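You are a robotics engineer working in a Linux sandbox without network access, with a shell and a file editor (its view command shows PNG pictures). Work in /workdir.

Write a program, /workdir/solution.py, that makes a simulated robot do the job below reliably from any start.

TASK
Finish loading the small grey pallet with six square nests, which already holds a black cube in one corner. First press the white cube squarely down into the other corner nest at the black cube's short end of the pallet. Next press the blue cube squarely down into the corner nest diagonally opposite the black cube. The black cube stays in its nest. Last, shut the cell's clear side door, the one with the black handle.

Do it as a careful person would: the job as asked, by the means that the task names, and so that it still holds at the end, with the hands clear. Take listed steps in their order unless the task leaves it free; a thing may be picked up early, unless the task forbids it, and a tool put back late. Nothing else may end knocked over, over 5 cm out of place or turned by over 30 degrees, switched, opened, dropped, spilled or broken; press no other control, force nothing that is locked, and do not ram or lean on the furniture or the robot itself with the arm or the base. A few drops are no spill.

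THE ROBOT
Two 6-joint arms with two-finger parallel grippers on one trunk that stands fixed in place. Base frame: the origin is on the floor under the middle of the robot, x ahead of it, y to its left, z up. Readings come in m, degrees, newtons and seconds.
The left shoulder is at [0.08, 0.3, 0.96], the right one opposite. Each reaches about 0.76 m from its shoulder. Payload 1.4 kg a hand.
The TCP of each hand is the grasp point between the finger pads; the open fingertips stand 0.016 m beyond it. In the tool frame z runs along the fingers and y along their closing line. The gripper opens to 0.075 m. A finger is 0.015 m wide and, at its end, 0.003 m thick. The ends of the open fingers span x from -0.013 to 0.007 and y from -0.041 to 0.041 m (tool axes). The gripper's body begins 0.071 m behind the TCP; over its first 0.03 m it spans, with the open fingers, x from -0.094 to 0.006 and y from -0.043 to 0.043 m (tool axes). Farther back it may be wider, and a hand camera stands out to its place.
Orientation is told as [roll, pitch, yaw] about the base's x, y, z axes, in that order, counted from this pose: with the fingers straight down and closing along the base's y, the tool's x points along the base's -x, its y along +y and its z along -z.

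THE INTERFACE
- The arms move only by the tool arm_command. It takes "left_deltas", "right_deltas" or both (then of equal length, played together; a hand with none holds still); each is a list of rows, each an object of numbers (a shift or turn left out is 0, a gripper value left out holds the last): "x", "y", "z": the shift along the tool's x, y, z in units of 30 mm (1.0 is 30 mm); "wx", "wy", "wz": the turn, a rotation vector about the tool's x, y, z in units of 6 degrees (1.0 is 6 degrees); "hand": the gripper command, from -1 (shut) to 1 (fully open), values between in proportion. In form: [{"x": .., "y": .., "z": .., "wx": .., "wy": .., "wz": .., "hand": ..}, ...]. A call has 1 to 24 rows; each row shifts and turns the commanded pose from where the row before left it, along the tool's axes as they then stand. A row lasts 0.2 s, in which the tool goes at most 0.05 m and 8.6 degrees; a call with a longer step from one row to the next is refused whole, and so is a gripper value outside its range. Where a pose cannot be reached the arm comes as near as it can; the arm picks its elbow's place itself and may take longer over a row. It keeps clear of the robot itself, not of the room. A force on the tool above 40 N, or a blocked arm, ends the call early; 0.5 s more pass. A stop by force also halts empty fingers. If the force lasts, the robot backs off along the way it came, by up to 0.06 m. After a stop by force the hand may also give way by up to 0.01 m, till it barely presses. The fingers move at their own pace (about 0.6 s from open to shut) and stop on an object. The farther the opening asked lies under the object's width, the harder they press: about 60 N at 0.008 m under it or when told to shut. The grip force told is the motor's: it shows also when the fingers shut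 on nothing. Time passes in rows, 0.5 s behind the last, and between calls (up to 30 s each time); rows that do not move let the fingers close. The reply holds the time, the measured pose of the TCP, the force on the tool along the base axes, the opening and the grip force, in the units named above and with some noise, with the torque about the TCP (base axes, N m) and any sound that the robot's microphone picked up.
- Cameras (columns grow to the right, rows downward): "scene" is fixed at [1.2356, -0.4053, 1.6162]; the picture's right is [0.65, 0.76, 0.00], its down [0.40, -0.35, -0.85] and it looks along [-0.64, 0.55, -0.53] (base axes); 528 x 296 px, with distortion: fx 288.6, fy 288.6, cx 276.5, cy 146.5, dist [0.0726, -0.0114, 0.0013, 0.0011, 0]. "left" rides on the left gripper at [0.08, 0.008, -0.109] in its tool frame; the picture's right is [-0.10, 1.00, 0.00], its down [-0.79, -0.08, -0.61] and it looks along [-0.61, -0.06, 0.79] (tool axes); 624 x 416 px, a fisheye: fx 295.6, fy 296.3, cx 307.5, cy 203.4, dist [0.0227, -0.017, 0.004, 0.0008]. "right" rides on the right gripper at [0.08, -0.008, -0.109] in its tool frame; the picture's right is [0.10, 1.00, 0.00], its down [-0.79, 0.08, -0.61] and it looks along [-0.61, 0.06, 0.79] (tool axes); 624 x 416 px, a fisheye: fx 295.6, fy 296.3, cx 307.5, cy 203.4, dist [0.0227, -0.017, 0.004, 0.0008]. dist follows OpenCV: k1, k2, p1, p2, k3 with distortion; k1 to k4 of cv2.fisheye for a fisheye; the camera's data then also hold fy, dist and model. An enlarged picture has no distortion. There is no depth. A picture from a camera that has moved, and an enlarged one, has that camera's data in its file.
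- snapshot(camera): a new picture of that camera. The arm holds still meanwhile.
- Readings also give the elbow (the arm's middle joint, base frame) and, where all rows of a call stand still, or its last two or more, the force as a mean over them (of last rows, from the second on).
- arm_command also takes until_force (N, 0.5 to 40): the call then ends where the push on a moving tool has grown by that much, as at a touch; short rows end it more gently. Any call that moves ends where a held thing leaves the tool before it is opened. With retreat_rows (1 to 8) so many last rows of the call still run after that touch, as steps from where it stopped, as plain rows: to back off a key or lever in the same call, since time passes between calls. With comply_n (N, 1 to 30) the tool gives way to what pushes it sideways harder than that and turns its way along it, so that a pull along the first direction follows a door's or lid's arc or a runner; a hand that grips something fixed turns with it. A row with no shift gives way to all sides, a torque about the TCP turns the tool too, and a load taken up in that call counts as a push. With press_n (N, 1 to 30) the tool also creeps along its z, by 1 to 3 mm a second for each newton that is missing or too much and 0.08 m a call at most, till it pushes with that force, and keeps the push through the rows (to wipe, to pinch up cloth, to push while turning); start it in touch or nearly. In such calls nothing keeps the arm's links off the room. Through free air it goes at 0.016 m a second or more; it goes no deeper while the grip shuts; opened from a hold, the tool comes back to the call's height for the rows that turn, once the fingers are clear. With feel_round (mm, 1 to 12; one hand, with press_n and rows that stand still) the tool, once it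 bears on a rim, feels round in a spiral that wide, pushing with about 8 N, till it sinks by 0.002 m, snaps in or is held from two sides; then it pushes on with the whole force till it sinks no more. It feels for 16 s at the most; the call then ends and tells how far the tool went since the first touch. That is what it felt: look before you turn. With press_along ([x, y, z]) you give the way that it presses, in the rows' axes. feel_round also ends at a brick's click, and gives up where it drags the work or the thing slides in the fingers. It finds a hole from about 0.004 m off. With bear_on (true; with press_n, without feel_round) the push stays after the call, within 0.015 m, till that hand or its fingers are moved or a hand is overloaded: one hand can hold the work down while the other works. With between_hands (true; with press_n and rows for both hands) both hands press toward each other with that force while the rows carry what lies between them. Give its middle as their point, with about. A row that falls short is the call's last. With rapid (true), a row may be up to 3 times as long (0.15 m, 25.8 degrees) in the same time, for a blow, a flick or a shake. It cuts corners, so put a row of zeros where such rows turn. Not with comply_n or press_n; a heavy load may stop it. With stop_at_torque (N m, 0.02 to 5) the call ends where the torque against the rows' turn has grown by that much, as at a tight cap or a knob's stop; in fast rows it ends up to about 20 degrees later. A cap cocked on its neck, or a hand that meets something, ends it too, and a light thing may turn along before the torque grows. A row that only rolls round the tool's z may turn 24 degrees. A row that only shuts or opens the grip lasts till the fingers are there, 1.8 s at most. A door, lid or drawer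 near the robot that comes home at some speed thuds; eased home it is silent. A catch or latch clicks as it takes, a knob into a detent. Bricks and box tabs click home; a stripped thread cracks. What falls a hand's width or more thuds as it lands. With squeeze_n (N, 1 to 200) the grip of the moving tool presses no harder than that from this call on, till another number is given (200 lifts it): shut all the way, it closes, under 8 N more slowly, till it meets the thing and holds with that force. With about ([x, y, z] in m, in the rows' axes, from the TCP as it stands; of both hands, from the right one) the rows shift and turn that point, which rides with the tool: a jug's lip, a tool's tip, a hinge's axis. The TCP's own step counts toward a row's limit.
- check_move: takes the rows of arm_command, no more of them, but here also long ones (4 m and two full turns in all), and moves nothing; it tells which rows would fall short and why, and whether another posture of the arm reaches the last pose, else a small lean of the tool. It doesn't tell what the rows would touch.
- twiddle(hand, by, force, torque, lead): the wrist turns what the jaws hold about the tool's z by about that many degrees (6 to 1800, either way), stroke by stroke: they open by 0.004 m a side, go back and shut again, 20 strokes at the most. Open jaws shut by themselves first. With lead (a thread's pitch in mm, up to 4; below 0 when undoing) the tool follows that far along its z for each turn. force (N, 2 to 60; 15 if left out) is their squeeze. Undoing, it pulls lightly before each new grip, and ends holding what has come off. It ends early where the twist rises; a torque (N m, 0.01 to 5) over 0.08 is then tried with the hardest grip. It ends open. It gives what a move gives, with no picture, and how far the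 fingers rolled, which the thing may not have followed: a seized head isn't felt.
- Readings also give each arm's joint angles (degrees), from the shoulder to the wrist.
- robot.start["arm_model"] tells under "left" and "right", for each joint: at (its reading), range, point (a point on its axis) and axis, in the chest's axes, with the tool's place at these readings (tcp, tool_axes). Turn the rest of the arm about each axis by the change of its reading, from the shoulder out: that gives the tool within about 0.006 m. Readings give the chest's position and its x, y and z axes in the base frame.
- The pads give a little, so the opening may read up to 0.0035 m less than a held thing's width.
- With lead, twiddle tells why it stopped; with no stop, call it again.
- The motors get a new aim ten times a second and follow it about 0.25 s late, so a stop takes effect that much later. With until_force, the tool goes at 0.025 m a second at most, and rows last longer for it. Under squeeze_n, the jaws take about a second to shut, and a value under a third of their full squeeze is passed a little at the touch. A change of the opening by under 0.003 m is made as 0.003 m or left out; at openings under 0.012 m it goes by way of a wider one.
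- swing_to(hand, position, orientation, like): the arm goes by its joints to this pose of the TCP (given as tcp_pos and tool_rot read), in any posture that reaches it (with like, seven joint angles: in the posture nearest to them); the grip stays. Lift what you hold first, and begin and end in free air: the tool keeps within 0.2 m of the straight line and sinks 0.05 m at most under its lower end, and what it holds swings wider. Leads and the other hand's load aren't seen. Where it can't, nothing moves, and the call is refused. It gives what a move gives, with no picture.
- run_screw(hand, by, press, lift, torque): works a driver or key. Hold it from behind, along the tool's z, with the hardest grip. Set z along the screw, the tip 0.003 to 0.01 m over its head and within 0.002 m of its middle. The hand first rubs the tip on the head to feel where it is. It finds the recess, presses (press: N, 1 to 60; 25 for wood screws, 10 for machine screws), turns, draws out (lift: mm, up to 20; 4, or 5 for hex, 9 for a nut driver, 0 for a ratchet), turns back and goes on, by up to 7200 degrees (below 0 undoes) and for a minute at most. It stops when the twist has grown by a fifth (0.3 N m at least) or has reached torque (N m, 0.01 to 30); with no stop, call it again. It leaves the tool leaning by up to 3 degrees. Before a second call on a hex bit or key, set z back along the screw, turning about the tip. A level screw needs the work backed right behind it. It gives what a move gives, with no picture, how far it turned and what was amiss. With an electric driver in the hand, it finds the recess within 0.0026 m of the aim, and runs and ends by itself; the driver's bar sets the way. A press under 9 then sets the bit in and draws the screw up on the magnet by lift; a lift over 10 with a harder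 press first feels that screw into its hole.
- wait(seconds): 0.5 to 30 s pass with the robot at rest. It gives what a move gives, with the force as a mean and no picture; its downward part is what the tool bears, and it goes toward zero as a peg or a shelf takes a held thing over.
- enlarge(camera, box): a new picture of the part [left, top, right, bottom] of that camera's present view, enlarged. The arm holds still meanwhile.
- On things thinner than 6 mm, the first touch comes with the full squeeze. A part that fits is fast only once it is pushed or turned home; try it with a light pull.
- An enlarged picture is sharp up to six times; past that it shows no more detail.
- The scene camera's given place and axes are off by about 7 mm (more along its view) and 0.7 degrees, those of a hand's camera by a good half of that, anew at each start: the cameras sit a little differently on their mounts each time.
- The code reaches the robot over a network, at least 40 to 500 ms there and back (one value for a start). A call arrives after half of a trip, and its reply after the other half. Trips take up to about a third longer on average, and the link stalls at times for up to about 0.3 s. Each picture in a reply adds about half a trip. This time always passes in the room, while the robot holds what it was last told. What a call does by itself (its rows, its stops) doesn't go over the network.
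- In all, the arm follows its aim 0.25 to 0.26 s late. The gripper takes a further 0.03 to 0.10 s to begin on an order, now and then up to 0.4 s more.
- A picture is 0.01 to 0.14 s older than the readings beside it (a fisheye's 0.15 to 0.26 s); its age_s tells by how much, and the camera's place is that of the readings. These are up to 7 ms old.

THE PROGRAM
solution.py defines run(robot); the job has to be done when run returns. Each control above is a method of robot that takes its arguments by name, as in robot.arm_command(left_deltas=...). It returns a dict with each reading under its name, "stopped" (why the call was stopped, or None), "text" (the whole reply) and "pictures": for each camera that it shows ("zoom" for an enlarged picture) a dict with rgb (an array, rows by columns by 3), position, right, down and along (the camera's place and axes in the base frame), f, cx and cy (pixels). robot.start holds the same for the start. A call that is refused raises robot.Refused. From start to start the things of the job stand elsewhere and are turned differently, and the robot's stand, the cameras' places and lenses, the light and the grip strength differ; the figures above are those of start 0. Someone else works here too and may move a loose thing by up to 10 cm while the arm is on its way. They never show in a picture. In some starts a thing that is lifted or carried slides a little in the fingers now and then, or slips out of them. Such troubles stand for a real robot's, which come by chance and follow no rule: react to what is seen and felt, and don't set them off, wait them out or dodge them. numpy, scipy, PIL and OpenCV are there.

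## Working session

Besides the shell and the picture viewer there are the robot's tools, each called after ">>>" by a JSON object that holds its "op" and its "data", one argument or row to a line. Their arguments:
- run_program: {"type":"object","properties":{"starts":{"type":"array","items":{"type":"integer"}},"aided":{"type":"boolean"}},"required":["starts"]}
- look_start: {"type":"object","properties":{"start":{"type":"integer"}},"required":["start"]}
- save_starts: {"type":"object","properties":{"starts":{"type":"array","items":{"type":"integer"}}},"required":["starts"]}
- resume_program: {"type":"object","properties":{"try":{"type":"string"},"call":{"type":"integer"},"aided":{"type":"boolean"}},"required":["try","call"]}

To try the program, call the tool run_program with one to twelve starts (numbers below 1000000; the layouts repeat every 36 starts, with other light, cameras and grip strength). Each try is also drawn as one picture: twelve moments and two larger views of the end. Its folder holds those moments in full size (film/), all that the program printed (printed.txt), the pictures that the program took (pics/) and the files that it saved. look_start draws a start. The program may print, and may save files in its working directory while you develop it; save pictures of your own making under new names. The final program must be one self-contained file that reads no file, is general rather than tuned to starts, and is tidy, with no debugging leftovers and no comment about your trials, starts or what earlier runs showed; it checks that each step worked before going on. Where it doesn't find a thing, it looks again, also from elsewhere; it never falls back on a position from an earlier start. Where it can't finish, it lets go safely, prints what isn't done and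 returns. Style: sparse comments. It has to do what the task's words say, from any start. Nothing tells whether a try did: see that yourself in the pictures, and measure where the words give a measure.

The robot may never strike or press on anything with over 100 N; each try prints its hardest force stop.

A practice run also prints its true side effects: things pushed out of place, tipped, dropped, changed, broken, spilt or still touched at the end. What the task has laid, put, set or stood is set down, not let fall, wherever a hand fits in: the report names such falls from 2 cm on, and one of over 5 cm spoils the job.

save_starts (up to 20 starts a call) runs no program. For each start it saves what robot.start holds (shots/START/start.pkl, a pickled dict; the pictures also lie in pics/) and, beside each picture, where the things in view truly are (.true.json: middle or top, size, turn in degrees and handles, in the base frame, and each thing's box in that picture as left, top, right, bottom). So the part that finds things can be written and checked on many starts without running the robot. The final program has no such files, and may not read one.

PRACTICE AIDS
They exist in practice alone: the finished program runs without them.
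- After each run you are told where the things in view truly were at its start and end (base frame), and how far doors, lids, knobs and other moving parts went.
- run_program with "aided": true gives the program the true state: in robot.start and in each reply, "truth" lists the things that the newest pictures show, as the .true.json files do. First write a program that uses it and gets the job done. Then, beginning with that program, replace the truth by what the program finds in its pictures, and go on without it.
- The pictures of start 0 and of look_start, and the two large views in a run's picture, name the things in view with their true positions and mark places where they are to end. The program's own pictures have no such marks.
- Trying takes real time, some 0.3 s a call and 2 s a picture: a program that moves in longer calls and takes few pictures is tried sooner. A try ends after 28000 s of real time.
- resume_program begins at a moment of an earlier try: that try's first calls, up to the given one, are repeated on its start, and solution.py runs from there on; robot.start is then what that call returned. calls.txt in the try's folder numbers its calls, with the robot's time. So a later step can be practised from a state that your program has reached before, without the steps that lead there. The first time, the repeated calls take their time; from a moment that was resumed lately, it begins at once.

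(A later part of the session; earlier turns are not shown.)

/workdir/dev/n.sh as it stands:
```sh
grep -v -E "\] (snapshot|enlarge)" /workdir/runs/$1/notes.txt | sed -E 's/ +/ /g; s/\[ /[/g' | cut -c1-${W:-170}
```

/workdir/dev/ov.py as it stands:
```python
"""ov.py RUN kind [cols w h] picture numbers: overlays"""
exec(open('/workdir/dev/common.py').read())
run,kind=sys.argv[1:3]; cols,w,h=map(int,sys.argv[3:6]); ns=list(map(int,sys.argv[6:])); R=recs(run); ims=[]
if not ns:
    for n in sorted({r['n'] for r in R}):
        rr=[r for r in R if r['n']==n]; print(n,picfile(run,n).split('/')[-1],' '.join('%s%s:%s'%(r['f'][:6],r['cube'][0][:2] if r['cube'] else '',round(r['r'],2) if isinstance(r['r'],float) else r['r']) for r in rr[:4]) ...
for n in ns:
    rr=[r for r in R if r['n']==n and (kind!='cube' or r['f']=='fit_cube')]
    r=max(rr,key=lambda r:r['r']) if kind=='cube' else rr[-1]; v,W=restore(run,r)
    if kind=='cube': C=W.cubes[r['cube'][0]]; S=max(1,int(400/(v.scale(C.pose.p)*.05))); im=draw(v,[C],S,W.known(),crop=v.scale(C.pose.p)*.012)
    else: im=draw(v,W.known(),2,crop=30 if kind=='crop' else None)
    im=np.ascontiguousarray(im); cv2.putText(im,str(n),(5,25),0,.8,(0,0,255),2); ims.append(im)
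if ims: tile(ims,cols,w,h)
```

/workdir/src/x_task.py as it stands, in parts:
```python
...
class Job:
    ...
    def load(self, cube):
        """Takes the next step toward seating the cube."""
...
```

```bash
cd /workdir && dev/n.sh 021_start1 | head -150; ls runs/021_start1 runs/021_start1/film; cat runs/021_start1/printed.txt
```

```text
calibrate left 0.9875 [-0.3 -0.7 0.7]
calibrate right 0.95 [-2.8 2.9 -2.1]
search pallet [0.91 0.57 0.56 0.54 0.58 0.56 0.49 0.45] [677.1 -232.9 876.9] 135.2152
route 148.6 (0.048, 0, 0)
 lock 0.91 d [-9.2 8.5 12. ] [-2.5 -4.9 5.2] spread 12.0 4
 colour black [0.81 0.82 0.82]
 colour black [0.32 0.32 0.32]
 colour black [0.94 0.95 0.94]
 colour black [0.95 0.97 0.96]
black [0. 0.82 0. 0. ]
cell [0.96 0.52 0.52 0.54 0.49] [642.6 -55.9 880. ] -44.7119
 fit white 0.95 [-0.7 0.1 0.2] [0. -0. 1.5]
 colour white [0.75 0.76 0.75]
 fit white 0.36 [-1. -0.8 -1.5] [-3.1 1.5 2.6]
 fit white 0.23 [0.6 1.5 0.5] [4.3 -3.6 1.1]
 fit white 0.30 [0.8 0.7 0.9] [4. -6.4 1.4]
 fit white 0.24 [0.1 -1.3 -0. ] [0.7 2.7 -1. ]
 fit white 0.32 [-0.9 -0.3 -0.2] [-0.5 -1.7 -2.3]
 fit white 0.42 [1.1 -0.2 0.5] [3.5 -5.8 2.5]
 fit white 0.24 [-0.8 0.4 -0.4] [-2. -0.3 1.9]
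 fit blue 0.00 [0. 0. 0.] [0. 0. 0.]
 fit blue 0.90 [1.7 -0.6 -0.5] [-0. -0. 2.4]
 colour blue [0.24 0.35 0.57]
 fit blue 0.00 [0. 0. 0.] [0. 0. 0.]
 fit blue 0.51 [0.4 1.1 0.5] [0.7 -3.5 -3.4]
 colour blue [0.72 0.73 0.72]
 fit blue 0.54 [0.9 1.1 0.3] [1.2 -2.8 -2.9]
 colour blue [0.64 0.65 0.64]
 fit blue 0.57 [1. -0. 0.7] [1.1 -3.7 -3.7]
 colour blue [0.71 0.71 0.7 ]
 fit blue 0.47 [-0. -0.1 0.8] [0.1 -1.3 -3.1]
 fit blue 0.53 [-0.2 -0.2 0.8] [0.2 -1.8 -2.8]
 colour blue [0.82 0.82 0.82]
 fit black 0.82 [-0.1 -0. 0. ] [0. 0. -0.]
== plan white [('right', 3.9, array([0. , 6.3, 12.1]), 46.0), None]
route 20.8 (0.048, 0, 0)
 lock 0.94 d [-3.8 0.9 -2.6] [-0.2 -0. 0.1] spread 5.6 0.6
 fit white 0.96 [0.8 0.1 0.2] [0. -0.1 0. ]
take miss [-32. 3.7 39.5] room 6.7 [-0.3 0.2 -0. ] trim [0. 0. 0. 0. 0. 0.]
 lock 0.93 d [-1. 2.3 -0.4] [-0.1 -0.1 0.1] spread 2.6 0.4
 fit white 0.89 [0.5 -0.2 -0. ] [0. -0.1 0.2]
 fit white 0.81 [-0.3 0.5 0.4] [0.1 -0. 0.9]
take miss [-2.8 17.5 41.3] room 7.1 [1.2 -2.5 0.5] trim [-0.9 0.9 0.35 0.26 -0.3 -0.01]
 lock 0.89 d [-0.5 0.7 -0. ] [0.1 -0. 0.2] spread 2.2 0.4
 fit white 0.94 [0.2 -0.4 -0.1] [0. -0.1 -0.9]
take miss [-2.3 18.1 40.7] room 6.6 [1.5 -2.3 3.3] trim [-0.9 0.9 0.56 0.46 -0.86 0.09]
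 lock 0.90 d [-0.4 0.6 0.2] [0. 0. 0.1] spread 2.2 0.4
 fit white 0.94 [-0.1 0.1 -0.1] [0. -0.1 0.3]
take miss [-3.1 16.6 40.7] room 6.7 [1.2 -2.3 2.1] trim [-0.9 0.9 0.48 0.83 -0.9 0.32]
 lock 0.91 d [0.2 -3.9 -0.7] [0. 0. -0.1] spread 2.6 0.4
 fit white 0.31 [-0.4 1.1 -0.1] [-0. -0. 0.2]
 fit white 0.26 [1. -1. 0.3] [0. 0.1 1.4]
 fit white 0.37 [-1.7 2. 0.4] [0. 0.1 3. ]
 fit white 0.23 [0.4 0.3 0.9] [-0. -0. 0.1]
 fit white 0.35 [1.1 1.4 0.3] [-0. 0. 1.]
 fit white 0.31 [-0.5 0.3 -0.2] [-0. -0. 0.5]
 fit white 0.29 [-1.1 1.1 0.3] [0.5 -0.2 -0. ]
 fit white 0.32 [-1.6 -0.2 -0. ] [-0. -0. -0.8]
 fit white 0.21 [0.4 0.1 -0.1] [-0. 0. 0.3]
TROUBLE the white cube is not where it was
route 5.6 (0.048, 0, 0)
 lock 0.96 d [-0.8 1.3 0.6] [0.1 0.2 -0.1] spread 4.9 0.6
cell [0.98 0.24 0.97 0.54 0.76] [642.4 -55.5 880. ] -44.5909
 fit white 0.93 [-0.7 -0.7 0.2] [0. -0. 2.3]
 colour white [0.73 0.73 0.72]
 fit white 0.40 [-0.3 2.3 0.7] [5. -5.6 -0.3]
 fit white 0.33 [-0.7 0.3 -0.4] [-0.2 -0.4 -3.2]
 fit white 0.20 [0.6 -0.4 0.4] [3.7 -2.1 -0.4]
 fit white 0.33 [0.6 0.3 1.7] [4.2 -3.6 2. ]
 fit white 0.32 [0.7 0.8 0.1] [3.5 -5.7 2.9]
 fit white 0.28 [-0.3 2.1 0.4] [2.6 -4.5 1.1]
 fit white 0.41 [1.1 -0.1 0.7] [3.8 -4.6 2.5]
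 fit blue 0.00 [0. 0. 0.] [0. 0. 0.]
 fit blue 0.87 [1. -0.6 -0.7] [-0. -0. 2.6]
 colour blue [0.23 0.33 0.55]
 fit blue 0.00 [0. 0. 0.] [0. 0. 0.]
 fit blue 0.58 [-0.2 -0.1 1. ] [0.6 -3.2 -4.4]
 colour blue [0.72 0.72 0.72]
 fit blue 0.53 [0.1 -0.1 1.2] [0.7 -3.1 -3.6]
 colour blue [0.7 0.7 0.7]
 fit blue 0.51 [0.4 -0. 1.1] [0.8 -2.7 -3.4]
 colour blue [0.67 0.67 0.67]
 fit blue 0.47 [0.2 0.2 1.1] [0.5 -1.5 -2.9]
 fit blue 0.56 [-0. 0.1 1.1] [0.5 -1.9 -3. ]
 colour blue [0.79 0.8 0.8 ]
 fit black 0.80 [-0. -0. 0.] [0. 0. -0.]
== plan white [('right', 3.9, array([0. , 6.3, 12.1]), 46.0), None]
route 19.5 (0.048, 0, 0)
 lock 0.89 d [1. -0.6 -0.2] [-0.2 0. 0. ] spread 4.2 0.6
 fit white 0.92 [0.3 0.3 0.2] [0. -0. 0.2]
take miss [-29.7 0.8 54.3] room 7.3 [-0. -0.5 -0.1] trim [-0.45 0.87 0.27 0.9 -0.56 0.03]
 lock 0.70 d [-0.3 -0.5 -0.4] [-0. -0. -0.1] spread 2.9 0.4
 fit white 0.92 [-0.1 0.1 0.2] [0. 0. 0.1]
 fit white 0.97 [-0.6 0.3 0.4] [0. 0. 0.1]
take miss [-3.2 -7.1 2.6] room 7.5 [-1. 2. -1.] trim [-0.18 0.1 0.22 -0.11 -0.31 -0.13]
 lock 0.94 d [0.7 -0.2 0. ] [0. -0.1 0.1] spread 2.3 0.4
 fit white 0.96 [0.1 -0.4 0.4] [0. -0.1 0.1]
take miss [0.3 -1.1 14.5] room 7.8 [-0.2 0.2 -0.1] trim [-0.12 -0.01 0.26 -0.17 -0.32 -0.07]
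 lock 0.46 d [0.1 -0. -0.2] [-0.1 -0. -0.1] spread 2.4 0.4
search pallet [0.37 0.34 0.33 0.27 0.26 0.32 0.2 0.2 ] [679.8 -235.3 879.9] 135.8581
 fit white 0.88 [1.2 -0.2 0.5] [0. 0. 0.1]
sunk miss [-0.5 -0.3 -2.1]
width 24.0
 lock 0.39 d [-0. -0.1 0.2] [-0.1 -0.1 -0. ] spread 2.2 0.4
search pallet [0.29 0.34 0.29 0.25 0.3 0.27 0.28 0.33] [683.5 -238.8 879.1] 136.2133
 fit white 0.80 [-0. 0.1 0.4] [0.3 0.3 -0.1]
route 0.7 (0.048, 0.03, 0.06)
 lock 0.85 d [0.7 -3.7 0.8] [0. 0.2 -0.3] spread 3.6 0.6
 fit white 0.97 [-0.3 -0.3 -0. ] [-0.2 -0. -0. ]
miss [-3.8 4. 25.7] 4.1 grip [-0.5 6.3 8.1] F [-7.3 1.1 -0.7] trim [-0.12 -0.01 0.26 -0.17 -0.32 -0.07]
 lock 0.86 d [-0. 0.3 0.3] [-0. 0. -0.] spread 2.4 0.4
 fit white 0.90 [0.1 -0.1 -0.1] [0.1 -0. 0.1]
miss [-0.3 1.7 8.9] 1.7 grip [-0.4 6.3 8.2] F [-0.8 0. 1.8] trim [-0.01 -0.29 0.6 -0.74 -0.26 0.06]
 lock 0.84 d [0.2 -0.1 -0.1] [-0. -0. -0.] spread 2.2 0.4
 fit white 0.90 [0. -0. -0.] [0. -0. 0.]
miss [-0. -0.4 10. ] 0.4 grip [-0.3 6.3 8.2] F [-1.1 -0.5 1.3] trim [-0.05 -0.32 0.43 -0.45 -0.22 0.02]
 lock 0.78 d [-0.3 -0. 0.2] [0. 0. 0.] spread 2.3 0.4
 fit white 0.60 [0. -0. -0.1] [0. -0. 0.]
 fit white 0.57 [0.5 0.4 0. ] [-0.1 -0.2 -0.1]
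 fit white 0.60 [-0.2 -0.2 2.1] [-1. 0.4 -0.1]
 fit white 0.53 [-0.3 -0.4 -1.6] [0.7 -1.1 -0. ]
 fit white 0.63 [-1.3 -1.3 3.9] [-2.5 1.5 -0.1]
 fit white 0.37 [0.5 0.2 -2.9] [0.4 -0.8 0.1]
 fit white 0.32 [-0.4 -0.1 5.6] [-2.6 0.3 -0.1]
 fit white 0.60 [0.4 0.4 -3.7] [-0.4 0.5 -0. ]
miss [-0.1 -0.3 2.8] 0.3 grip [-0.3 6.3 8.3] F [-0.4 -0.5 0.8] trim [-0.05 -0.32 0.43 -0.45 -0.22 0.02]
press [-6.4 0.7 7.3]
 lock 0.84 d [-0.9 2.5 -0.3] [0. 0. 0.2] spread 2.7 0.4
 fit white 0.80 [1.3 0.4 -0.1] [0.9 -0.9 -0.4]
 fit white 0.78 [-0.4 -0. 0.1] [0.3 -0.4 -0.2]
 seat white [-0.4 -0.8 -0. ] [-1.8 0.1 -0.6]
route 18.3 (0.048, 0, 0)
 lock 0.96 d [-0.7 -2.9 0.7] [-0.1 0. -0.2] spread 2.5 0.4
 fit white 0.87 [1. 0.7 -0.5] [0.7 -1.2 0.1]
 seat white [-0.6 -2. -0.5] [-1.4 0.3 -0.5]
take miss [-17.6 -22.6 51.3] room 3.7 [-0. -0.7 -0.3] trim [-0.05 -0.32 0.43 -0.45 -0.22 0.02]
 lock 0.93 d [-1.1 -0.2 -1.6] [-0.1 -0. 0. ] spread 2.6 0.4
 fit white 0.65 [0.2 0.2 -0.1] [-0. -0.5 0.6]
 fit white 0.90 [-0.8 -0.6 0.4] [0.1 0.5 -0.3]
 seat white [-0.4 -0.5 0.3] [-0. -0.1 -0.2]
take miss [-0.9 -0.4 17.8] room 3.7 [-0.1 -0.6 -0.5] trim [-0.05 0.4 -0.63 0.29 -0.11 -0.02]
 lock 0.88 d [0.9 0.3 0.7] [-0.1 -0.1 -0. ] spread 2.2 0.4
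 fit white 0.85 [0.4 -0.1 0.1] [-0.7 -0.7 -0.3]
 seat white [-0.8 -0.7 0.1] [-0. 1. -0.5]
sunk miss [2.5 0.5 13. ]
TROUBLE the fingers are not round the white cube
route 6.1 (0.048, 0, 0)
 lock 0.96 d [0.1 2.9 0.4] [0.2 0.1 0.1] spread 3.9 0.6
cell [0.98 0.37 0.32 0.52 0.46] [640.9 -56.3 880. ] -44.5013
 fit white 0.74 [-0. -0.1 0. ] [0. 0. -0.]
runs/021_start1:
calls.txt
film
film.png
log.pkl
notes.txt
pics
printed.txt
rec.pkl
solution.py

runs/021_start1/film:
00_0s.png
01_7s.png
02_26s.png
03_41s.png
04_52s.png
05_63s.png
06_73s.png
07_85s.png
08_97s.png
09_111s.png
10_126s.png
11_137s.png
Setback: the white cube is not where it was
Setback: the fingers are not round the white cube
Setback: the white cube is not where it was
Setback: a place is out of reach
Setback: a place is out of reach
Setback: a place is out of reach
Setback: a place is out of reach
Setback: a place is out of reach
Not done: the white cube is not seen in its nest; the blue cube is not seen in its nest; the door is not shut
```

View /workdir/runs/021_start1/film.png

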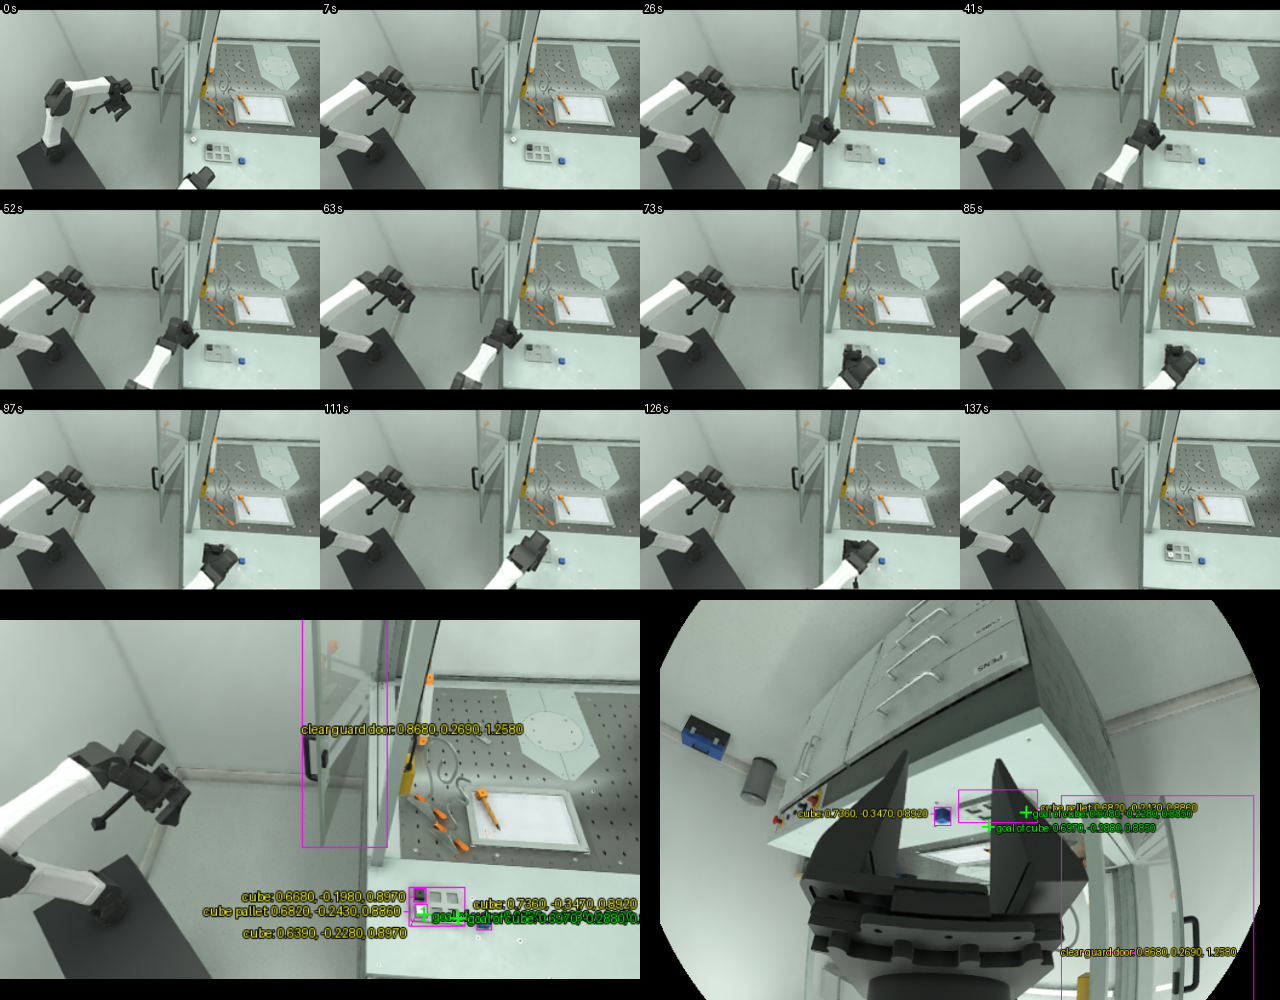

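```bash
cd /workdir && dev/n.sh 021_start1 | sed -n 150,260p; cat runs/021_start1/calls.txt | head -60
```

```text
 fit white 0.74 [-0. -0.1 0. ] [0. 0. -0.]
 fit blue 0.00 [0. 0. 0.] [0. 0. 0.]
 fit blue 0.88 [1.5 0.4 -0.5] [-0. -0. 2.5]
 colour blue [0.25 0.34 0.56]
 fit blue 0.00 [0. 0. 0.] [0. 0. 0.]
 fit blue 0.53 [-0.4 -0.2 1. ] [0.5 -2.2 -3.6]
 colour blue [0.63 0.64 0.63]
 fit blue 0.46 [-0. -0. 0.8] [0.3 -2.1 -3.2]
 fit blue 0.53 [0.1 0. 1.4] [0.3 -2.1 -3.4]
 colour blue [0.77 0.76 0.76]
 fit blue 0.52 [0.1 -0.1 1.4] [0.6 -2.6 -4.3]
 colour blue [0.71 0.71 0.71]
 fit blue 0.26 [-0.3 0.7 0.1] [0.8 -2. 1.9]
 fit black 0.88 [-0. 0. 0.] [0. 0. -0.]
route 26.1 (0.048, 0, 0)
 lock 0.95 d [0.5 0.1 0.1] [-0.2 -0. 0.2] spread 3.6 0.5
 fit white 0.83 [0.6 0.7 -0.3] [0.6 -1.1 0.2]
 seat white [-0.8 -1.5 -0.3] [-1.1 0.3 -0.4]
take miss [-19.8 -17.5 40.5] room 3.7 [-0.2 0.3 0.1] trim [-0.05 0.4 -0.63 0.29 -0.11 -0.02]
 lock 0.89 d [-1.5 -3.1 -1.3] [0. 0. -0.2] spread 2.6 0.4
 fit white 0.72 [0.4 0.3 -0.5] [1.9 -1.9 -0.2]
 fit white 0.93 [-0.8 -0.1 0.5] [-1.6 1.7 0.5]
 seat white [-0.4 -1. -0. ] [-0.4 -0.1 -0.1]
take miss [-4.8 -1.4 10. ] room 3.7 [0.1 0.7 -0.5] trim [-0.19 0.9 -0.9 0.9 -0.08 -0.17]
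 lock 0.85 d [-5.6 0.2 -7.7] [0.1 0.8 -0.1] spread 2.3 0.4
 fit white 0.78 [0.8 0.3 -0.6] [1.6 -2.1 -0.2]
 seat white [-0.7 -1.8 -0.6] [-2.6 0.4 -0.3]
take miss [-9.3 -1.2 10.6] room 3.7 [0.4 1.2 0. ] trim [-0.1 0.9 -0.9 0.64 -0.22 -0.19]
 lock 0.93 d [-8.3 -0.5 -1.6] [0. 0.1 -0. ] spread 2.3 0.4
 fit white 0.68 [0.6 0.4 -0.4] [0.8 -0.9 0.5]
 seat white [-0.8 -1.9 -0.4] [-1.2 0.1 0.2]
route 5.3 (0.048, 0, 0)
 lock 0.06 d [-2.1 -0. -2.8] [-0. 0.1 0. ] spread 2.7 0.4
search pallet [0.21 0.27 0.25 0.2 0.24 0.2 0.19 0.16] [751.6 -112.3 880. ] 39.4154
 fit white 0.35 [1.4 1. 3. ] [-1.6 -0.1 0.8]
 fit white 0.41 [0. -0.8 0.7] [4. -1.3 -0.7]
 fit white 0.24 [-1. 1.5 -0.3] [0.5 1.3 -0.6]
 fit white 0.29 [1.2 -2.1 0.1] [-2.2 -1.5 0.7]
 fit white 0.24 [0.5 0.2 0.2] [0. 0. 0.3]
 fit white 0.38 [-0.2 0.1 0.6] [2.3 -3.4 0.8]
 fit white 0.19 [0.1 0. 0.1] [-4.5 0.8 -0.1]
 fit white 0.27 [-0.2 -0.3 -0.9] [0.1 -3. -0.3]
 fit white 0.20 [-0.8 -0.4 -3. ] [-0.7 0. 2. ]
TROUBLE the white cube is not where it was
TROUBLE a place is out of reach
TROUBLE a place is out of reach
TROUBLE a place is out of reach
TROUBLE a place is out of reach
TROUBLE a place is out of reach
route 54.4 (0.048, 0, 0)
1 3.5 s arm_command
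2 7.1 s arm_command
3 7.2 s snapshot
4 8.0 s enlarge
5 11.7 s arm_command
6 11.8 s snapshot
7 17.9 s arm_command
8 20.5 s arm_command
9 20.6 s snapshot
10 25.8 s arm_command
11 25.9 s snapshot
12 26.2 s enlarge
13 30.9 s arm_command
14 31.0 s snapshot
15 35.7 s arm_command
16 35.8 s snapshot
17 40.8 s arm_command
18 40.9 s snapshot
19 43.4 s arm_command
20 46.2 s arm_command
21 47.2 s arm_command
22 47.3 s snapshot
23 49.7 s arm_command
24 52.3 s arm_command
25 52.4 s snapshot
26 57.8 s arm_command
27 57.9 s snapshot
28 58.1 s enlarge
29 63.0 s arm_command
30 63.1 s snapshot
31 65.2 s arm_command
32 65.3 s snapshot
33 66.8 s arm_command
34 66.8 s snapshot
35 67.4 s enlarge
36 73.0 s arm_command
37 74.6 s arm_command
38 74.7 s snapshot
39 74.9 s enlarge
40 78.6 s arm_command
41 78.7 s snapshot
42 83.1 s arm_command
43 83.2 s snapshot
44 84.9 s arm_command
45 85.0 s snapshot
46 86.6 s arm_command
47 88.4 s arm_command
48 90.2 s arm_command
49 93.0 s arm_command
50 94.0 s arm_command
51 96.7 s arm_command
52 96.8 s snapshot
53 97.0 s enlarge
54 99.0 s arm_command
55 100.6 s arm_command
56 100.7 s snapshot
57 104.5 s arm_command
58 104.5 s snapshot
59 104.8 s enlarge
60 107.1 s arm_command
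```

```bash
cd /workdir && cat > dev/lg.py <<'E'
import sys,pickle,numpy as np
np.set_printoptions(precision=1,suppress=True,linewidth=220)
L=pickle.load(open('/workdir/runs/%s/log.pkl'%sys.argv[1],'rb')); a,b=float(sys.argv[2]),float(sys.argv[3])
for s,aim,q,r,o in L:
    if a<=r['time_s']<=b: print('%.1f'%r['time_s'],s[0],'q',q,'q-aim',q-aim,'p',np.array(r[s+'_tcp_pos'])*1e3,'F',np.array(r[s+'_wrist_force']),'w %.1f'%(r[s+'_gripper_width']*1e3),r['stopped'] or '')
E
python3 dev/lg.py 021_start1 15 140; python3 dev/ov.py 021_start1 full 3 420 280
```

```text
17.9 r q [ 5.2 31.9 50.2 66.6  4.6 -7.7] q-aim [-0.2  0.1 -1.   0.7  0.3 -0.4] p [ 538.7 -248.7 1049.1] F [ 2.5 -0.1  1.3] w 46.1 
20.5 r q [ 24.9  38.9  76.3  17.2 -27.9  25.7] q-aim [-0.4 -0.6 -0.3  0.1  0.5 -0.3] p [ 608.1 -113.   930.5] F [-3.3 -2.2  2. ] w 46.1 
25.8 r q [ 24.3  44.5  68.5  15.9 -26.   24.6] q-aim [ 1.1 -2.9 -0.7 -0.1  0.  -0.2] p [ 638.4 -101.4  931.4] F [-10.6  -1.3   5.9] w 45.6 
30.9 r q [ 23.7  44.3  68.9  15.4 -24.   23.5] q-aim [ 1.9 -3.7 -1.  -0.4  1.1 -0.4] p [ 639.4 -101.8  930.3] F [-15.6  -0.8   8.2] w 45.6 
35.7 r q [ 23.8  44.5  68.6  15.8 -25.1  24. ] q-aim [ 1.9 -4.  -0.6 -1.   1.6 -0.8] p [ 639.2 -103.6  930.2] F [-15.3  -1.2   8.8] w 45.6 
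40.8 r q [ 21.6  46.7  69.   15.6 -26.6  24.9] q-aim [-0.2 -1.7 -0.3 -1.4 -0.1  0. ] p [ 644.7 -130.6  905.9] F [0.1 0.4 2.9] w 46.1 
43.4 r q [ 21.7  46.7  66.4  18.7 -26.8  25. ] q-aim [-0.   1.4 -0.1  0.3 -0.   0.1] p [ 644.9 -130.7  915.7] F [ 1.6  0.9 -1.7] w 46.1 
46.2 r q [ 3.7 42.6 31.8 77.6  5.3 -2.5] q-aim [ 0.3  1.1 -0.7 -0.2 -0.1  0.4] p [ 550.3 -255.2 1045.5] F [8.1 0.7 3.5] w 46.1 
47.2 r q [ 3.7 42.8 31.2 78.4  5.1 -2.5] q-aim [ 0.3  1.3 -1.3  0.7 -0.4  0.4] p [ 548.4 -255.5 1046.1] F [3.  0.1 0.9] w 75.0 
49.7 r q [ 3.7 42.8 31.  78.5  5.1 -2.5] q-aim [ 0.3  1.4 -1.5  0.8 -0.4  0.4] p [ 548.4 -255.5 1046.3] F [2.5 1.2 0. ] w 46.1 
52.3 r q [ 24.3  37.8  75.4  17.8 -26.9  24.9] q-aim [-0.3 -0.7  0.5  0.3  0.6 -0.5] p [ 611.  -115.4  945.2] F [-5.2 -3.6 -1.4] w 46.1 
57.8 r q [ 22.5  47.3  69.3  16.9 -25.9  24.2] q-aim [-0.1 -0.8 -0.5  0.6 -0.1 -0.1] p [ 636.  -122.4  894.2] F [-2.8 -1.4  0.5] w 46.1 
63.0 r q [ 22.8  46.5  69.2  15.7 -25.5  23.8] q-aim [-0.1 -0.7 -0.5  0.5 -0.  -0.2] p [ 639.5 -116.7  905.8] F [ 0.4 -0.9  1.6] w 46.1 
65.2 r q [ 22.8  47.5  71.1  12.9 -25.4  23.7] q-aim [-0.1 -0.5 -0.5  0.4  0.  -0.3] p [ 639.3 -116.2  889.5] F [0.5 0.1 2.1] w 46.1 
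66.8 r q [ 22.8  47.7  71.1  12.8 -25.4  23.7] q-aim [-0.1 -0.4 -0.5  0.3  0.1 -0.3] p [ 639.2 -116.1  887.8] F [-3.3 -1.2  0.7] w 24.0 
73.0 r q [ -2.8  37.1  79.7  21.1  37.6 -25.1] q-aim [-1.2 -9.5 14.5 -5.2  0.9 -1.1] p [ 604.3 -239.7  925.2] F [-9.2  0.3 -1.1] w 24.0 
74.6 r q [ -1.8  46.   66.   26.   37.1 -24.6] q-aim [-0.3 -0.6  0.7 -0.3  0.4 -0.5] p [ 638.1 -233.1  918.7] F [-7.3  1.1 -0.7] w 24.0 
78.6 r q [ -1.5  46.7  68.5  22.7  37.1 -24.2] q-aim [-0.2 -0.5 -0.9  1.1 -0.1 -0.3] p [ 637.2 -229.6  902.3] F [-0.8  0.   1.8] w 24.0 
83.1 r q [ -1.3  46.4  69.4  21.4  37.  -24. ] q-aim [-0.1 -0.5 -0.5  0.4 -0.2 -0.2] p [ 638.1 -227.6  902.8] F [-1.1 -0.5  1.3] w 24.0 
84.9 r q [ -1.3  46.8  70.1  20.3  37.  -23.9] q-aim [-0.1 -0.5 -0.8  0.8 -0.2 -0.2] p [ 638.  -227.4  896. ] F [-0.4 -0.5  0.8] w 24.0 
86.6 r q [ -1.3  46.9  70.4  19.5  37.1 -23.8] q-aim [-0.1 -0.6 -1.   0.8 -0.1 -0.1] p [ 638.9 -227.1  894.5] F [ 0.9 -1.2  2.6] w 24.0 
88.4 r q [ -1.3  47.   70.4  19.4  37.  -23.7] q-aim [-0.1 -1.7 -1.  -1.3  1.2  0.1] p [ 639.5 -227.9  894.1] F [-4.8  0.5  2.7] w 24.0 
90.2 r q [ -1.4  47.4  69.9  20.   36.8 -23.7] q-aim [-0.  -2.7 -2.3 -1.7  2.3 -0. ] p [ 639.6 -228.7  892.7] F [-6.4  0.7  7.3] w 24.0 
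93.0 r q [ -1.4  47.4  69.5  20.2  37.3 -23.6] q-aim [-0.   0.1 -0.3  0.2  0.4  0.1] p [ 640.3 -228.   894.9] F [-3.6  0.2  0. ] w 24.0 
94.0 r q [ -1.4  47.3  69.1  20.4  37.2 -23.5] q-aim [-0.1 -0.  -0.6  0.5  0.4  0.1] p [ 641.  -228.2  897.2] F [4.1 0.5 0.8] w 35.0 
96.7 r q [ -1.7  40.9  70.7  25.4  37.4 -24.1] q-aim [ 0.3  1.3 -1.3  0.3 -0.4  0.1] p [ 623.6 -229.9  939. ] F [ 6.5 -0.6  0.6] w 35.0 
99.0 r q [ -1.7  40.6  71.4  25.1  37.5 -23.9] q-aim [ 0.3  1.  -0.6 -0.  -0.3  0.2] p [ 621.9 -230.   937.8] F [ 6.2 -0.3  0.7] w 46.1 
100.6 r q [ -1.2  51.5  42.4  54.6  30.1 -29.9] q-aim [-0.2  0.2 -2.5  1.2  0.4  0.2] p [ 623.2 -247.9  951.9] F [ 1.9 -0.7  2.3] w 46.1 
104.5 r q [  1.2  57.   39.9  50.8  28.8 -27.8] q-aim [-0.1  0.3  0.7 -0.2 -0.3 -0.2] p [ 640.3 -226.5  919. ] F [-2.3 -0.6 -1.9] w 46.1 
107.1 r q [  1.2  56.1  43.3  47.2  28.7 -27.7] q-aim [-0.1  0.  -1.3  0.8 -0.3 -0.1] p [ 643.1 -226.1  913.4] F [ 1.2 -1.   1.7] w 46.1 
108.8 r q [  1.1  57.1  39.2  50.6  28.8 -27.7] q-aim [-0.1 -0.4  0.7 -0.5 -0.  -0.1] p [ 643.4 -227.1  922.8] F [-2.5  0.1 -0.2] w 46.1 
111.4 r q [ 4.  42.3 31.7 77.7  5.1 -2.6] q-aim [-0.1  0.8 -0.9  0.4  0.2 -0.3] p [ 549.4 -252.8 1048.4] F [-7.  -1.5 -4.5] w 46.1 
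112.4 r q [ 4.  43.  29.3 79.3  5.1 -2.6] q-aim [-0.1  1.5 -3.3  2.   0.2 -0.3] p [ 548.5 -252.8 1052.6] F [3.9 0.3 3.1] w 75.0 
115.6 r q [ 4.1 42.9 30.1 79.   5.1 -2.6] q-aim [-0.1  1.3 -2.5  1.7  0.1 -0.2] p [ 547.9 -252.7 1050. ] F [ 1.7 -0.5  0.3] w 46.1 
118.0 r q [ -1.   51.8  44.   53.9  30.  -30. ] q-aim [ 0.5 -0.2 -0.7  0.4 -0.5  0.3] p [ 621.  -245.8  941.3] F [ 1.2 -0.2  0.7] w 46.1 
121.9 r q [  1.   57.3  40.5  51.1  29.1 -27.8] q-aim [ 0.  -0.2  2.5 -0.9 -0.3 -0. ] p [ 636.9 -227.6  911.9] F [-4.7  0.6 -2.8] w 46.1 
125.6 r q [  0.9  58.6  36.   53.8  29.5 -28.1] q-aim [-0.2 -0.5  0.7 -0.1  0.  -0. ] p [ 640.1 -227.2  922.6] F [-6.8  0.5 -2.3] w 46.1 
129.7 r q [  1.   61.5  28.1  57.1  29.  -28.1] q-aim [-0.1 -0.5  0.  -0.  -0.2 -0. ] p [ 648.7 -227.   933.8] F [-13.4  -0.1  -2.1] w 46.1 
132.4 r q [ -2.4  47.1  50.3  43.8  34.9 -28.8] q-aim [ 0.2 -1.4  1.  -1.1 -0.3  0.2] p [ 636.  -246.3  969.8] F [-13.9   1.8  -3.2] w 46.1 
137.1 r q [-13.4 -12.5 104.1  66.5   5.4  -6.2] q-aim [ 0.   0.2 -0.8  0.2  0.5 -0.5] p [ 313.5 -349.3 1031.6] F [ 2.4 -0.3  1.3] w 46.1 
3 007_right.png lock:True find_b:None find_c:None fit_cuwh:0.95
4 011_right.png lock:True fit_cuwh:0.96
5 014_right.png lock:True fit_cuwh:0.89
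6 015_zoom.png fit_cuwh:0.81
7 018_right.png lock:True fit_cuwh:0.94
8 020_right.png lock:True fit_cuwh:0.94
9 023_right.png lock:True fit_cuwh:0.0 fit_cuwh:0.0 fit_cuwh:0.0
10 028_right.png lock:True find_c:None fit_cuwh:0.93 fit_cuwh:0.0
11 032_right.png lock:True fit_cuwh:0.92
12 035_right.png lock:True fit_cuwh:0.92
13 036_zoom.png fit_cuwh:0.97
14 039_right.png lock:True fit_cuwh:0.96
15 041_right.png lock:False fit_cuwh:0.88
16 043_right.png lock:False
17 044_zoom.png fit_cuwh:0.8
18 048_right.png lock:True
19 049_zoom.png fit_cuwh:0.97
20 052_right.png lock:True fit_cuwh:0.9
21 054_right.png lock:True fit_cuwh:0.9
22 057_right.png lock:True fit_cuwh:0.6 fit_cuwh:0.0 fit_cuwh:0.6
23 066_right.png lock:True fit_cuwh:0.8
24 067_zoom.png fit_cuwh:0.78
25 070_right.png lock:True fit_cuwh:0.87
26 073_right.png lock:True fit_cuwh:0.65
27 074_zoom.png fit_cuwh:0.9
28 076_right.png lock:True fit_cuwh:0.85
29 081_right.png lock:True find_c:None fit_cuwh:0.74 fit_cubl:0.0
30 085_right.png lock:True fit_cuwh:0.83
31 087_right.png lock:True fit_cuwh:0.72
32 088_zoom.png fit_cuwh:0.92
33 091_right.png lock:True fit_cuwh:0.78
34 093_right.png lock:True fit_cuwh:0.68
35 096_right.png lock:False fit_cuwh:0.0 fit_cuwh:0.0 fit_cuwh:0.0
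```

```bash
cd /workdir && dev/n.sh 021_start25 | grep -v -E "^ (fit (white|blue) 0\.[0-5]|colour)" | head -150
```

```text
calibrate left 0.975 [0.8 -2.7 3.3]
calibrate right 0.9375 [-4.1 -0.6 4. ]
search pallet [0.91 0.59 0.55 0.57 0.58 0.48 0.56 0.52] [731.7 -100. 884.1] 134.7716
route 196.4 (0.048, 0, 0)
 lock 0.87 d [5.8 -3.8 -3.6] [0.2 3.3 -3.9] spread 12.0 4
black [0. 0.73 0. 0. ]
cell [0.93 0.38 0.91 0.14 0.58] [658.8 74.7 880. ] -44.9943
 fit white 0.83 [-0.3 0.1 0.1] [0. -0. -0.2]
 fit blue 0.86 [0.6 -0.3 -0.3] [-0. -0. 2.7]
 fit black 0.73 [-0.1 -0. 0. ] [0. 0. -0.1]
== plan white [('right', 4.1, array([-5.6, 0. , 12.7]), 46.0), None]
route 25.8 (0.048, 0, 0)
 lock 0.84 d [1.3 -1.5 -2.7] [-0. 0.4 -0. ] spread 5.5 0.6
 fit white 0.90 [-0. 0.2 0.2] [0. 0. 0.9]
take miss [-19.9 -21.6 40.3] room 10.3 [-0.3 0.5 -1.2] trim [0. 0. 0. 0. 0. 0.]
 lock 0.95 d [0.6 -0.3 -0.1] [-0.1 0. 0. ] spread 2.7 0.4
 fit white 0.77 [0.2 0.2 -0. ] [0. 0. 0.6]
 fit white 0.75 [-0.7 -0.5 0.4] [0.1 -0.1 0.2]
take miss [0.9 0.6 16.1] room 10.3 [0.1 0.1 -0.7] trim [-0.08 -0.09 -0.04 0.17 0.06 -0.13]
 lock 0.83 d [-0.4 0.1 -0. ] [-0. 0. 0.] spread 2.4 0.4
 fit white 0.93 [0.5 0.2 0.2] [-0. 0. -0.3]
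sunk miss [0.5 0.6 0. ]
width 24.1
 lock 0.83 d [-0.1 -0.1 0.1] [-0. -0. 0.] spread 2.2 0.4
 fit white 0.91 [-1.1 0.5 0.6] [-0.2 0.1 -1.4]
 fit white 0.64 [-1.2 0.7 2.6] [-0.8 1.8 -0.2]
 fit white 0.97 [-1.1 0.5 -1.2] [1.2 -1.8 -1.5]
 fit white 0.72 [-2.2 -0.1 3.6] [-3.1 4.2 0.2]
route 6.2 (0.048, 0, 0)
 lock 0.92 d [-0.3 3.9 -0.5] [0.1 0.2 0.1] spread 3.5 0.5
 fit white 0.97 [0.2 0.2 0.2] [0.2 -0.1 -0.1]
miss [3.4 1.8 28.6] 3.4 grip [-5.9 -0.4 12.8] F [-2.9 0.9 0. ] trim [-0.08 -0.09 -0.04 0.17 0.06 -0.13]
 lock 0.92 d [1.7 -2.8 0.2] [0. -0.1 -0. ] spread 2.4 0.4
 fit white 0.65 [0.1 -0.1 0.1] [-0.1 -0. 0.1]
 fit white 0.75 [-0.5 -1.1 -1. ] [-0.5 -0.3 -0.6]
 fit white 0.69 [0.2 0.2 1.7] [-0.4 -0.7 -0.1]
 fit white 0.85 [1.2 1. -2.8] [-1.3 0.9 -0.3]
 fit white 0.69 [-0.8 -1. 2.9] [-1.3 1.7 0.7]
 fit white 0.76 [0.5 0.2 -4.1] [1.7 -2.3 -0.6]
miss [-2.1 -3.9 9.7] 3.9 grip [-10.4 -0.3 13.8] F [-0.7 -0.6 1.5] trim [0.01 -0.26 0.36 -0.17 -0.23 -0.1 ]
TROUBLE the white cube cannot be seated as it is held
 lock 0.98 d [-0.8 0.9 -0.9] [-0. 0.1 0. ] spread 2.4 0.4
route 1.0 (0.048, 0, 0.06)
 lock 0.12 d [-0.2 -2. 0.1] [0.3 0.1 -0. ] spread 3.5 0.5
search pallet [0.15 0.17 0.12 0.19 0.15 0.37 0.18 0.21] [900.4 -216.6 876.6] -0.9136
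route 26.3 (0.048, 0, 0)
 lock 0.88 d [-0.7 0.4 3.5] [0.2 -0.3 -0. ] spread 4.5 0.6
cell [0.92 0.44 0.85 0.63 0.53] [659.2 74.9 880. ] -45.0625
 fit white 0.86 [-0.4 0.2 0.2] [0. -0. -3.6]
 fit blue 0.89 [0.9 -1.1 -0.3] [-0. -0. 2.9]
 fit black 0.73 [-0. -0. 0.] [0. 0. -0.1]
== plan white [('right', 4.2, array([-5.3, 0. , 13. ]), 46.0), None]
route 25.9 (0.048, 0, 0)
 lock 0.88 d [-0.2 1.1 -1.3] [-0.1 0.1 0. ] spread 3.6 0.6
 fit white 0.94 [-0.3 0.2 0.1] [0.1 -0. -0.5]
take miss [-19.5 -21.2 43.1] room 10.3 [0.1 0.4 0.6] trim [-0.02 -0.41 0.35 -0.2 -0.18 -0.15]
 lock 0.91 d [1.5 -2.6 -0.6] [-0. -0. -0.2] spread 2.6 0.4
 fit white 0.60 [0.5 0.1 -0.2] [0. 0. -0.1]
 fit white 0.81 [-0.4 0. 0.3] [-0. 0. 0.6]
take miss [0.7 -3.8 17.3] room 10.3 [-0. 0. -0.6] trim [-0.01 -0.27 0.33 -0.35 -0.13 -0.17]
 lock 0.89 d [-0.2 -0.2 0.2] [0. -0. -0.] spread 2.2 0.4
take miss [0.1 -0.3 17.9] room 10.3 [0.2 -0.2 0.4] trim [-0. -0.24 0.33 -0.28 -0.17 -0.19]
 lock 0.85 d [0.1 0. -0.1] [0. 0. 0.] spread 2.3 0.4
 fit white 0.90 [-0.3 -0.4 0.2] [-0. -0. -0.3]
sunk miss [-1. -0.1 0.5]
width 24.1
 lock 0.85 d [-0.2 0.6 0.1] [-0. 0. 0.] spread 2.2 0.4
 fit white 0.90 [-0.9 0.7 0.5] [-0.4 0.2 -0.9]
route 7.8 (0.048, 0, 0)
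 lock 0.92 d [-2.6 0.4 -2.7] [-0.1 0.2 -0.1] spread 3.2 0.5
 fit white 0.93 [-0.2 -0.1 0. ] [-0.2 -0.1 0. ]
miss [-3.2 0.6 20.7] 3.2 grip [-5.6 -0.3 11.5] F [-10.9 -2. -3.5] trim [-0. -0.24 0.33 -0.28 -0.17 -0.19]
 lock 0.98 d [1.1 -1.5 0.1] [-0. -0. -0.1] spread 2.3 0.4
 fit white 0.61 [0.1 -0.1 -0.2] [0.1 -0.1 0.1]
 fit white 0.83 [-0.3 -0.8 -0.3] [-0.7 0.3 -0.5]
 fit white 0.74 [0.7 1. 1.9] [0.7 -0.4 1.1]
 fit white 0.87 [0.5 0.1 -2.1] [0.8 -1. -0.6]
 fit white 0.76 [-0.6 -0.6 3. ] [-3.3 2.9 0.5]
 fit white 0.83 [0.3 0.1 -4.5] [0.9 -0.6 -0.5]
 fit white 0.77 [-1.5 -1.7 -5.5] [3.4 -2.2 -0.3]
miss [-4.1 -3.7 5.6] 4.4 grip [-8. -0. 12.7] F [4.6 0.4 -0.6] trim [0.05 -0.2 -0.24 -0.1 0.09 -0.01]
 lock 0.93 d [0.7 0.2 1.3] [0. -0. -0.] spread 2.3 0.4
 fit white 0.76 [0.8 1.4 -0.6] [0.4 -0.7 0.5]
 fit white 0.95 [2.2 2.7 -5.4] [-1.4 1.4 -0.3]
 fit white 0.68 [-0.5 -0.2 0.5] [-1.7 0.8 0.3]
 fit white 0.82 [1. 1.2 -6.3] [2.6 -1.8 -0.1]
miss [2. -0.3 11.3] 2.2 grip [-15. -0.5 15.4] F [-0.5 -0.2 1.9] trim [0.03 -0.06 -0.14 -0.2 0.07 -0.02]
TROUBLE the white cube cannot be seated as it is held
 lock 0.92 d [0.2 0.1 -0.1] [0. -0. -0.] spread 2.2 0.4
route 0.0 (0.048, 0, 0.06)
 lock 0.06 d [-0. -0. 0.] [0. -0. -0.] spread 3.2 0.5
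search pallet [0.18 0.21 0.2 0.2 0.17 0.2 0.22 0.15] [786. -225.2 879.6] 175.1512
route 28.7 (0.048, 0, 0)
 lock 0.21 d [11. -2.3 13.3] [0.3 -1.5 -0.4] spread 4.3 0.6
search pallet [0.86 0.54 0.58 0.55 0.51 0.56 0.55 0.45] [690.9 -109.3 877.9] 138.7879
 lock 0.91 d [-1.3 -0.7 2.2] [0.1 -0.2 0. ] spread 4.3 0.6
cell [0.94 0.84 0.47 0.28 0.48] [659.8 71.7 880. ] -45.2806
 fit white 0.83 [0.5 0. 0.3] [0.8 -0.3 1.9]
 fit blue 0.87 [0.8 -0.3 -0.3] [-0. -0. 2.9]
 fit blue 0.65 [0.1 -0.4 1.6] [-0. -2.3 -1.8]
 fit blue 0.60 [0. -0.8 0.6] [-0. -1.4 -1.7]
 fit black 0.79 [0. -0.1 0. ] [0. 0. 0.1]
== plan white [('right', 4.4, array([-4.2, 0. , 13.8]), 46.0), None]
route 26.1 (0.048, 0, 0)
 lock 0.87 d [0.3 0.1 -0.7] [-0. 0. 0.1] spread 3.5 0.5
 fit white 0.91 [-0.3 -0.3 0.2] [0.1 -0. 0.2]
take miss [-13.4 -25.9 42.5] room 10.2 [-0.2 0.5 -0. ] trim [0.03 -0.02 -0.13 0.07 -0.05 -0. ]
 lock 0.85 d [1.1 -2.8 -0.2] [-0. -0. -0.2] spread 2.5 0.4
 fit white 0.67 [-0.1 -0.6 0.4] [-0. 0. 0.3]
 fit white 0.87 [-0.1 0.3 0.1] [-0. -0. -0.2]
take miss [0.8 -2.3 17. ] room 10.2 [0.1 0.1 -0.3] trim [-0.05 0.07 -0.3 0.2 -0.03 -0.14]
 lock 0.93 d [-0.2 -0.8 0. ] [0. 0. -0.] spread 2.3 0.4
 fit white 0.67 [0. -0.3 0.1] [-0. 0. -0.7]
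sunk miss [1.1 -2.1 -0.4]
width 24.1
 lock 0.93 d [0.2 0.3 -0.1] [-0. 0. -0.] spread 2.2 0.4
 fit white 0.62 [0.5 -0.3 0.2] [-0.2 -0.2 0.5]
 fit white 0.95 [0.8 -0.6 0.1] [-0.3 -0.1 -0.6]
 fit white 0.82 [0.4 -1.3 2.5] [-0.9 0.6 -0.2]
 fit white 0.74 [1.3 0.6 -1.6] [1.8 -0.9 -0.1]
 fit white 0.84 [1.3 0.7 -3.6] [1.2 -0.4 0. ]
route 4.3 (0.048, 0, 0)
 lock 0.96 d [-0.4 0.6 -0.7] [0. 0. 0.] spread 2.8 0.5
 fit white 0.92 [0.2 0.3 0.2] [0.1 -0.1 -0. ]
miss [-0.2 -1. 24.8] 1.0 grip [-5.5 -0.5 11.4] F [-2.4 -1.5 0. ] trim [-0.05 0.07 -0.3 0.2 -0.03 -0.14]
 lock 0.85 d [-0.2 -0.2 -1.2] [-0. 0.1 -0. ] spread 2.3 0.4
 fit white 0.72 [0.1 -0.1 -0.2] [0.1 -0.1 0.1]
miss [-2.8 -2.1 7.4] 2.9 grip [-5.5 -0.4 11.6] F [8.6 0.3 1.2] trim [0.12 -0.09 -0.29 -0.01 -0.02 0.14]
 lock 0.86 d [0. 0.2 0.1] [-0. 0. 0.] spread 2.2 0.4
 fit white 0.79 [0.1 0. 0. ] [0. -0. 0.]
miss [-0.4 0.3 11.7] 0.4 grip [-5.5 -0.3 11.6] F [5.6 1.1 0.6] trim [0.12 -0.11 -0.21 -0.16 -0.04 0.18]
 lock 0.86 d [0.2 -0.2 0.2] [-0. -0. -0.1] spread 2.3 0.4
 fit white 0.93 [0. -0. -0.] [0.1 0. 0. ]
miss [-0. 0.4 2.9] 0.4 grip [-5.5 -0.3 11.6] F [8. 1.2 0. ] trim [0.12 -0.11 -0.21 -0.16 -0.04 0.18]
press [-4.4 -1.1 6. ]
 lock 0.97 d [-1.8 3.2 0.5] [0. 0.1 0.2] spread 2.6 0.4
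 fit white 0.87 [1.3 0.8 -0.1] [1.1 -1. 0.3]
 fit white 0.78 [-0.9 -0.2 0.7] [-1.2 1.2 0.5]
 seat white [0.1 -0.7 0.5] [0.2 -0.1 0.7]
== plan blue [('right', 2.7, array([-14.3, -0. , 12.1]), 46.0), None]
route 12.7 (0.048, 0, 0)
 lock 0.78 d [-1.2 3.2 0.5] [0.1 -0.1 0.2] spread 4.6 0.6
 fit blue 1.00 [0.2 -0.9 -0.2] [0. -0. 0.7]
take miss [-30.3 0.7 44.6] room 4.7 [-0.3 -0.1 -0.4] trim [0.12 -0.11 -0.21 -0.16 -0.04 0.18]
 fit blue 1.00 [0.3 3.9 2.6] [-0. 0. -1.2]
 fit blue 0.85 [-0.6 0.2 0.6] [-0. 0. 0.4]
take miss [0.5 -4.8 12.7] room 3.4 [-0.1 0.3 0.9] trim [0.1 -0.55 0.63 -0.73 0.02 0.2 ]
 fit blue 0.82 [1.5 -0.1 -0.7] [-0. 0. -0.]
take miss [-2.3 1.2 16.4] room 3.3 [-0. 0.4 0.2] trim [0.05 -0.83 0.9 -0.9 0. 0.18]
 fit blue 0.86 [0.8 0.2 0.7] [-0. -0. -0.2]
```

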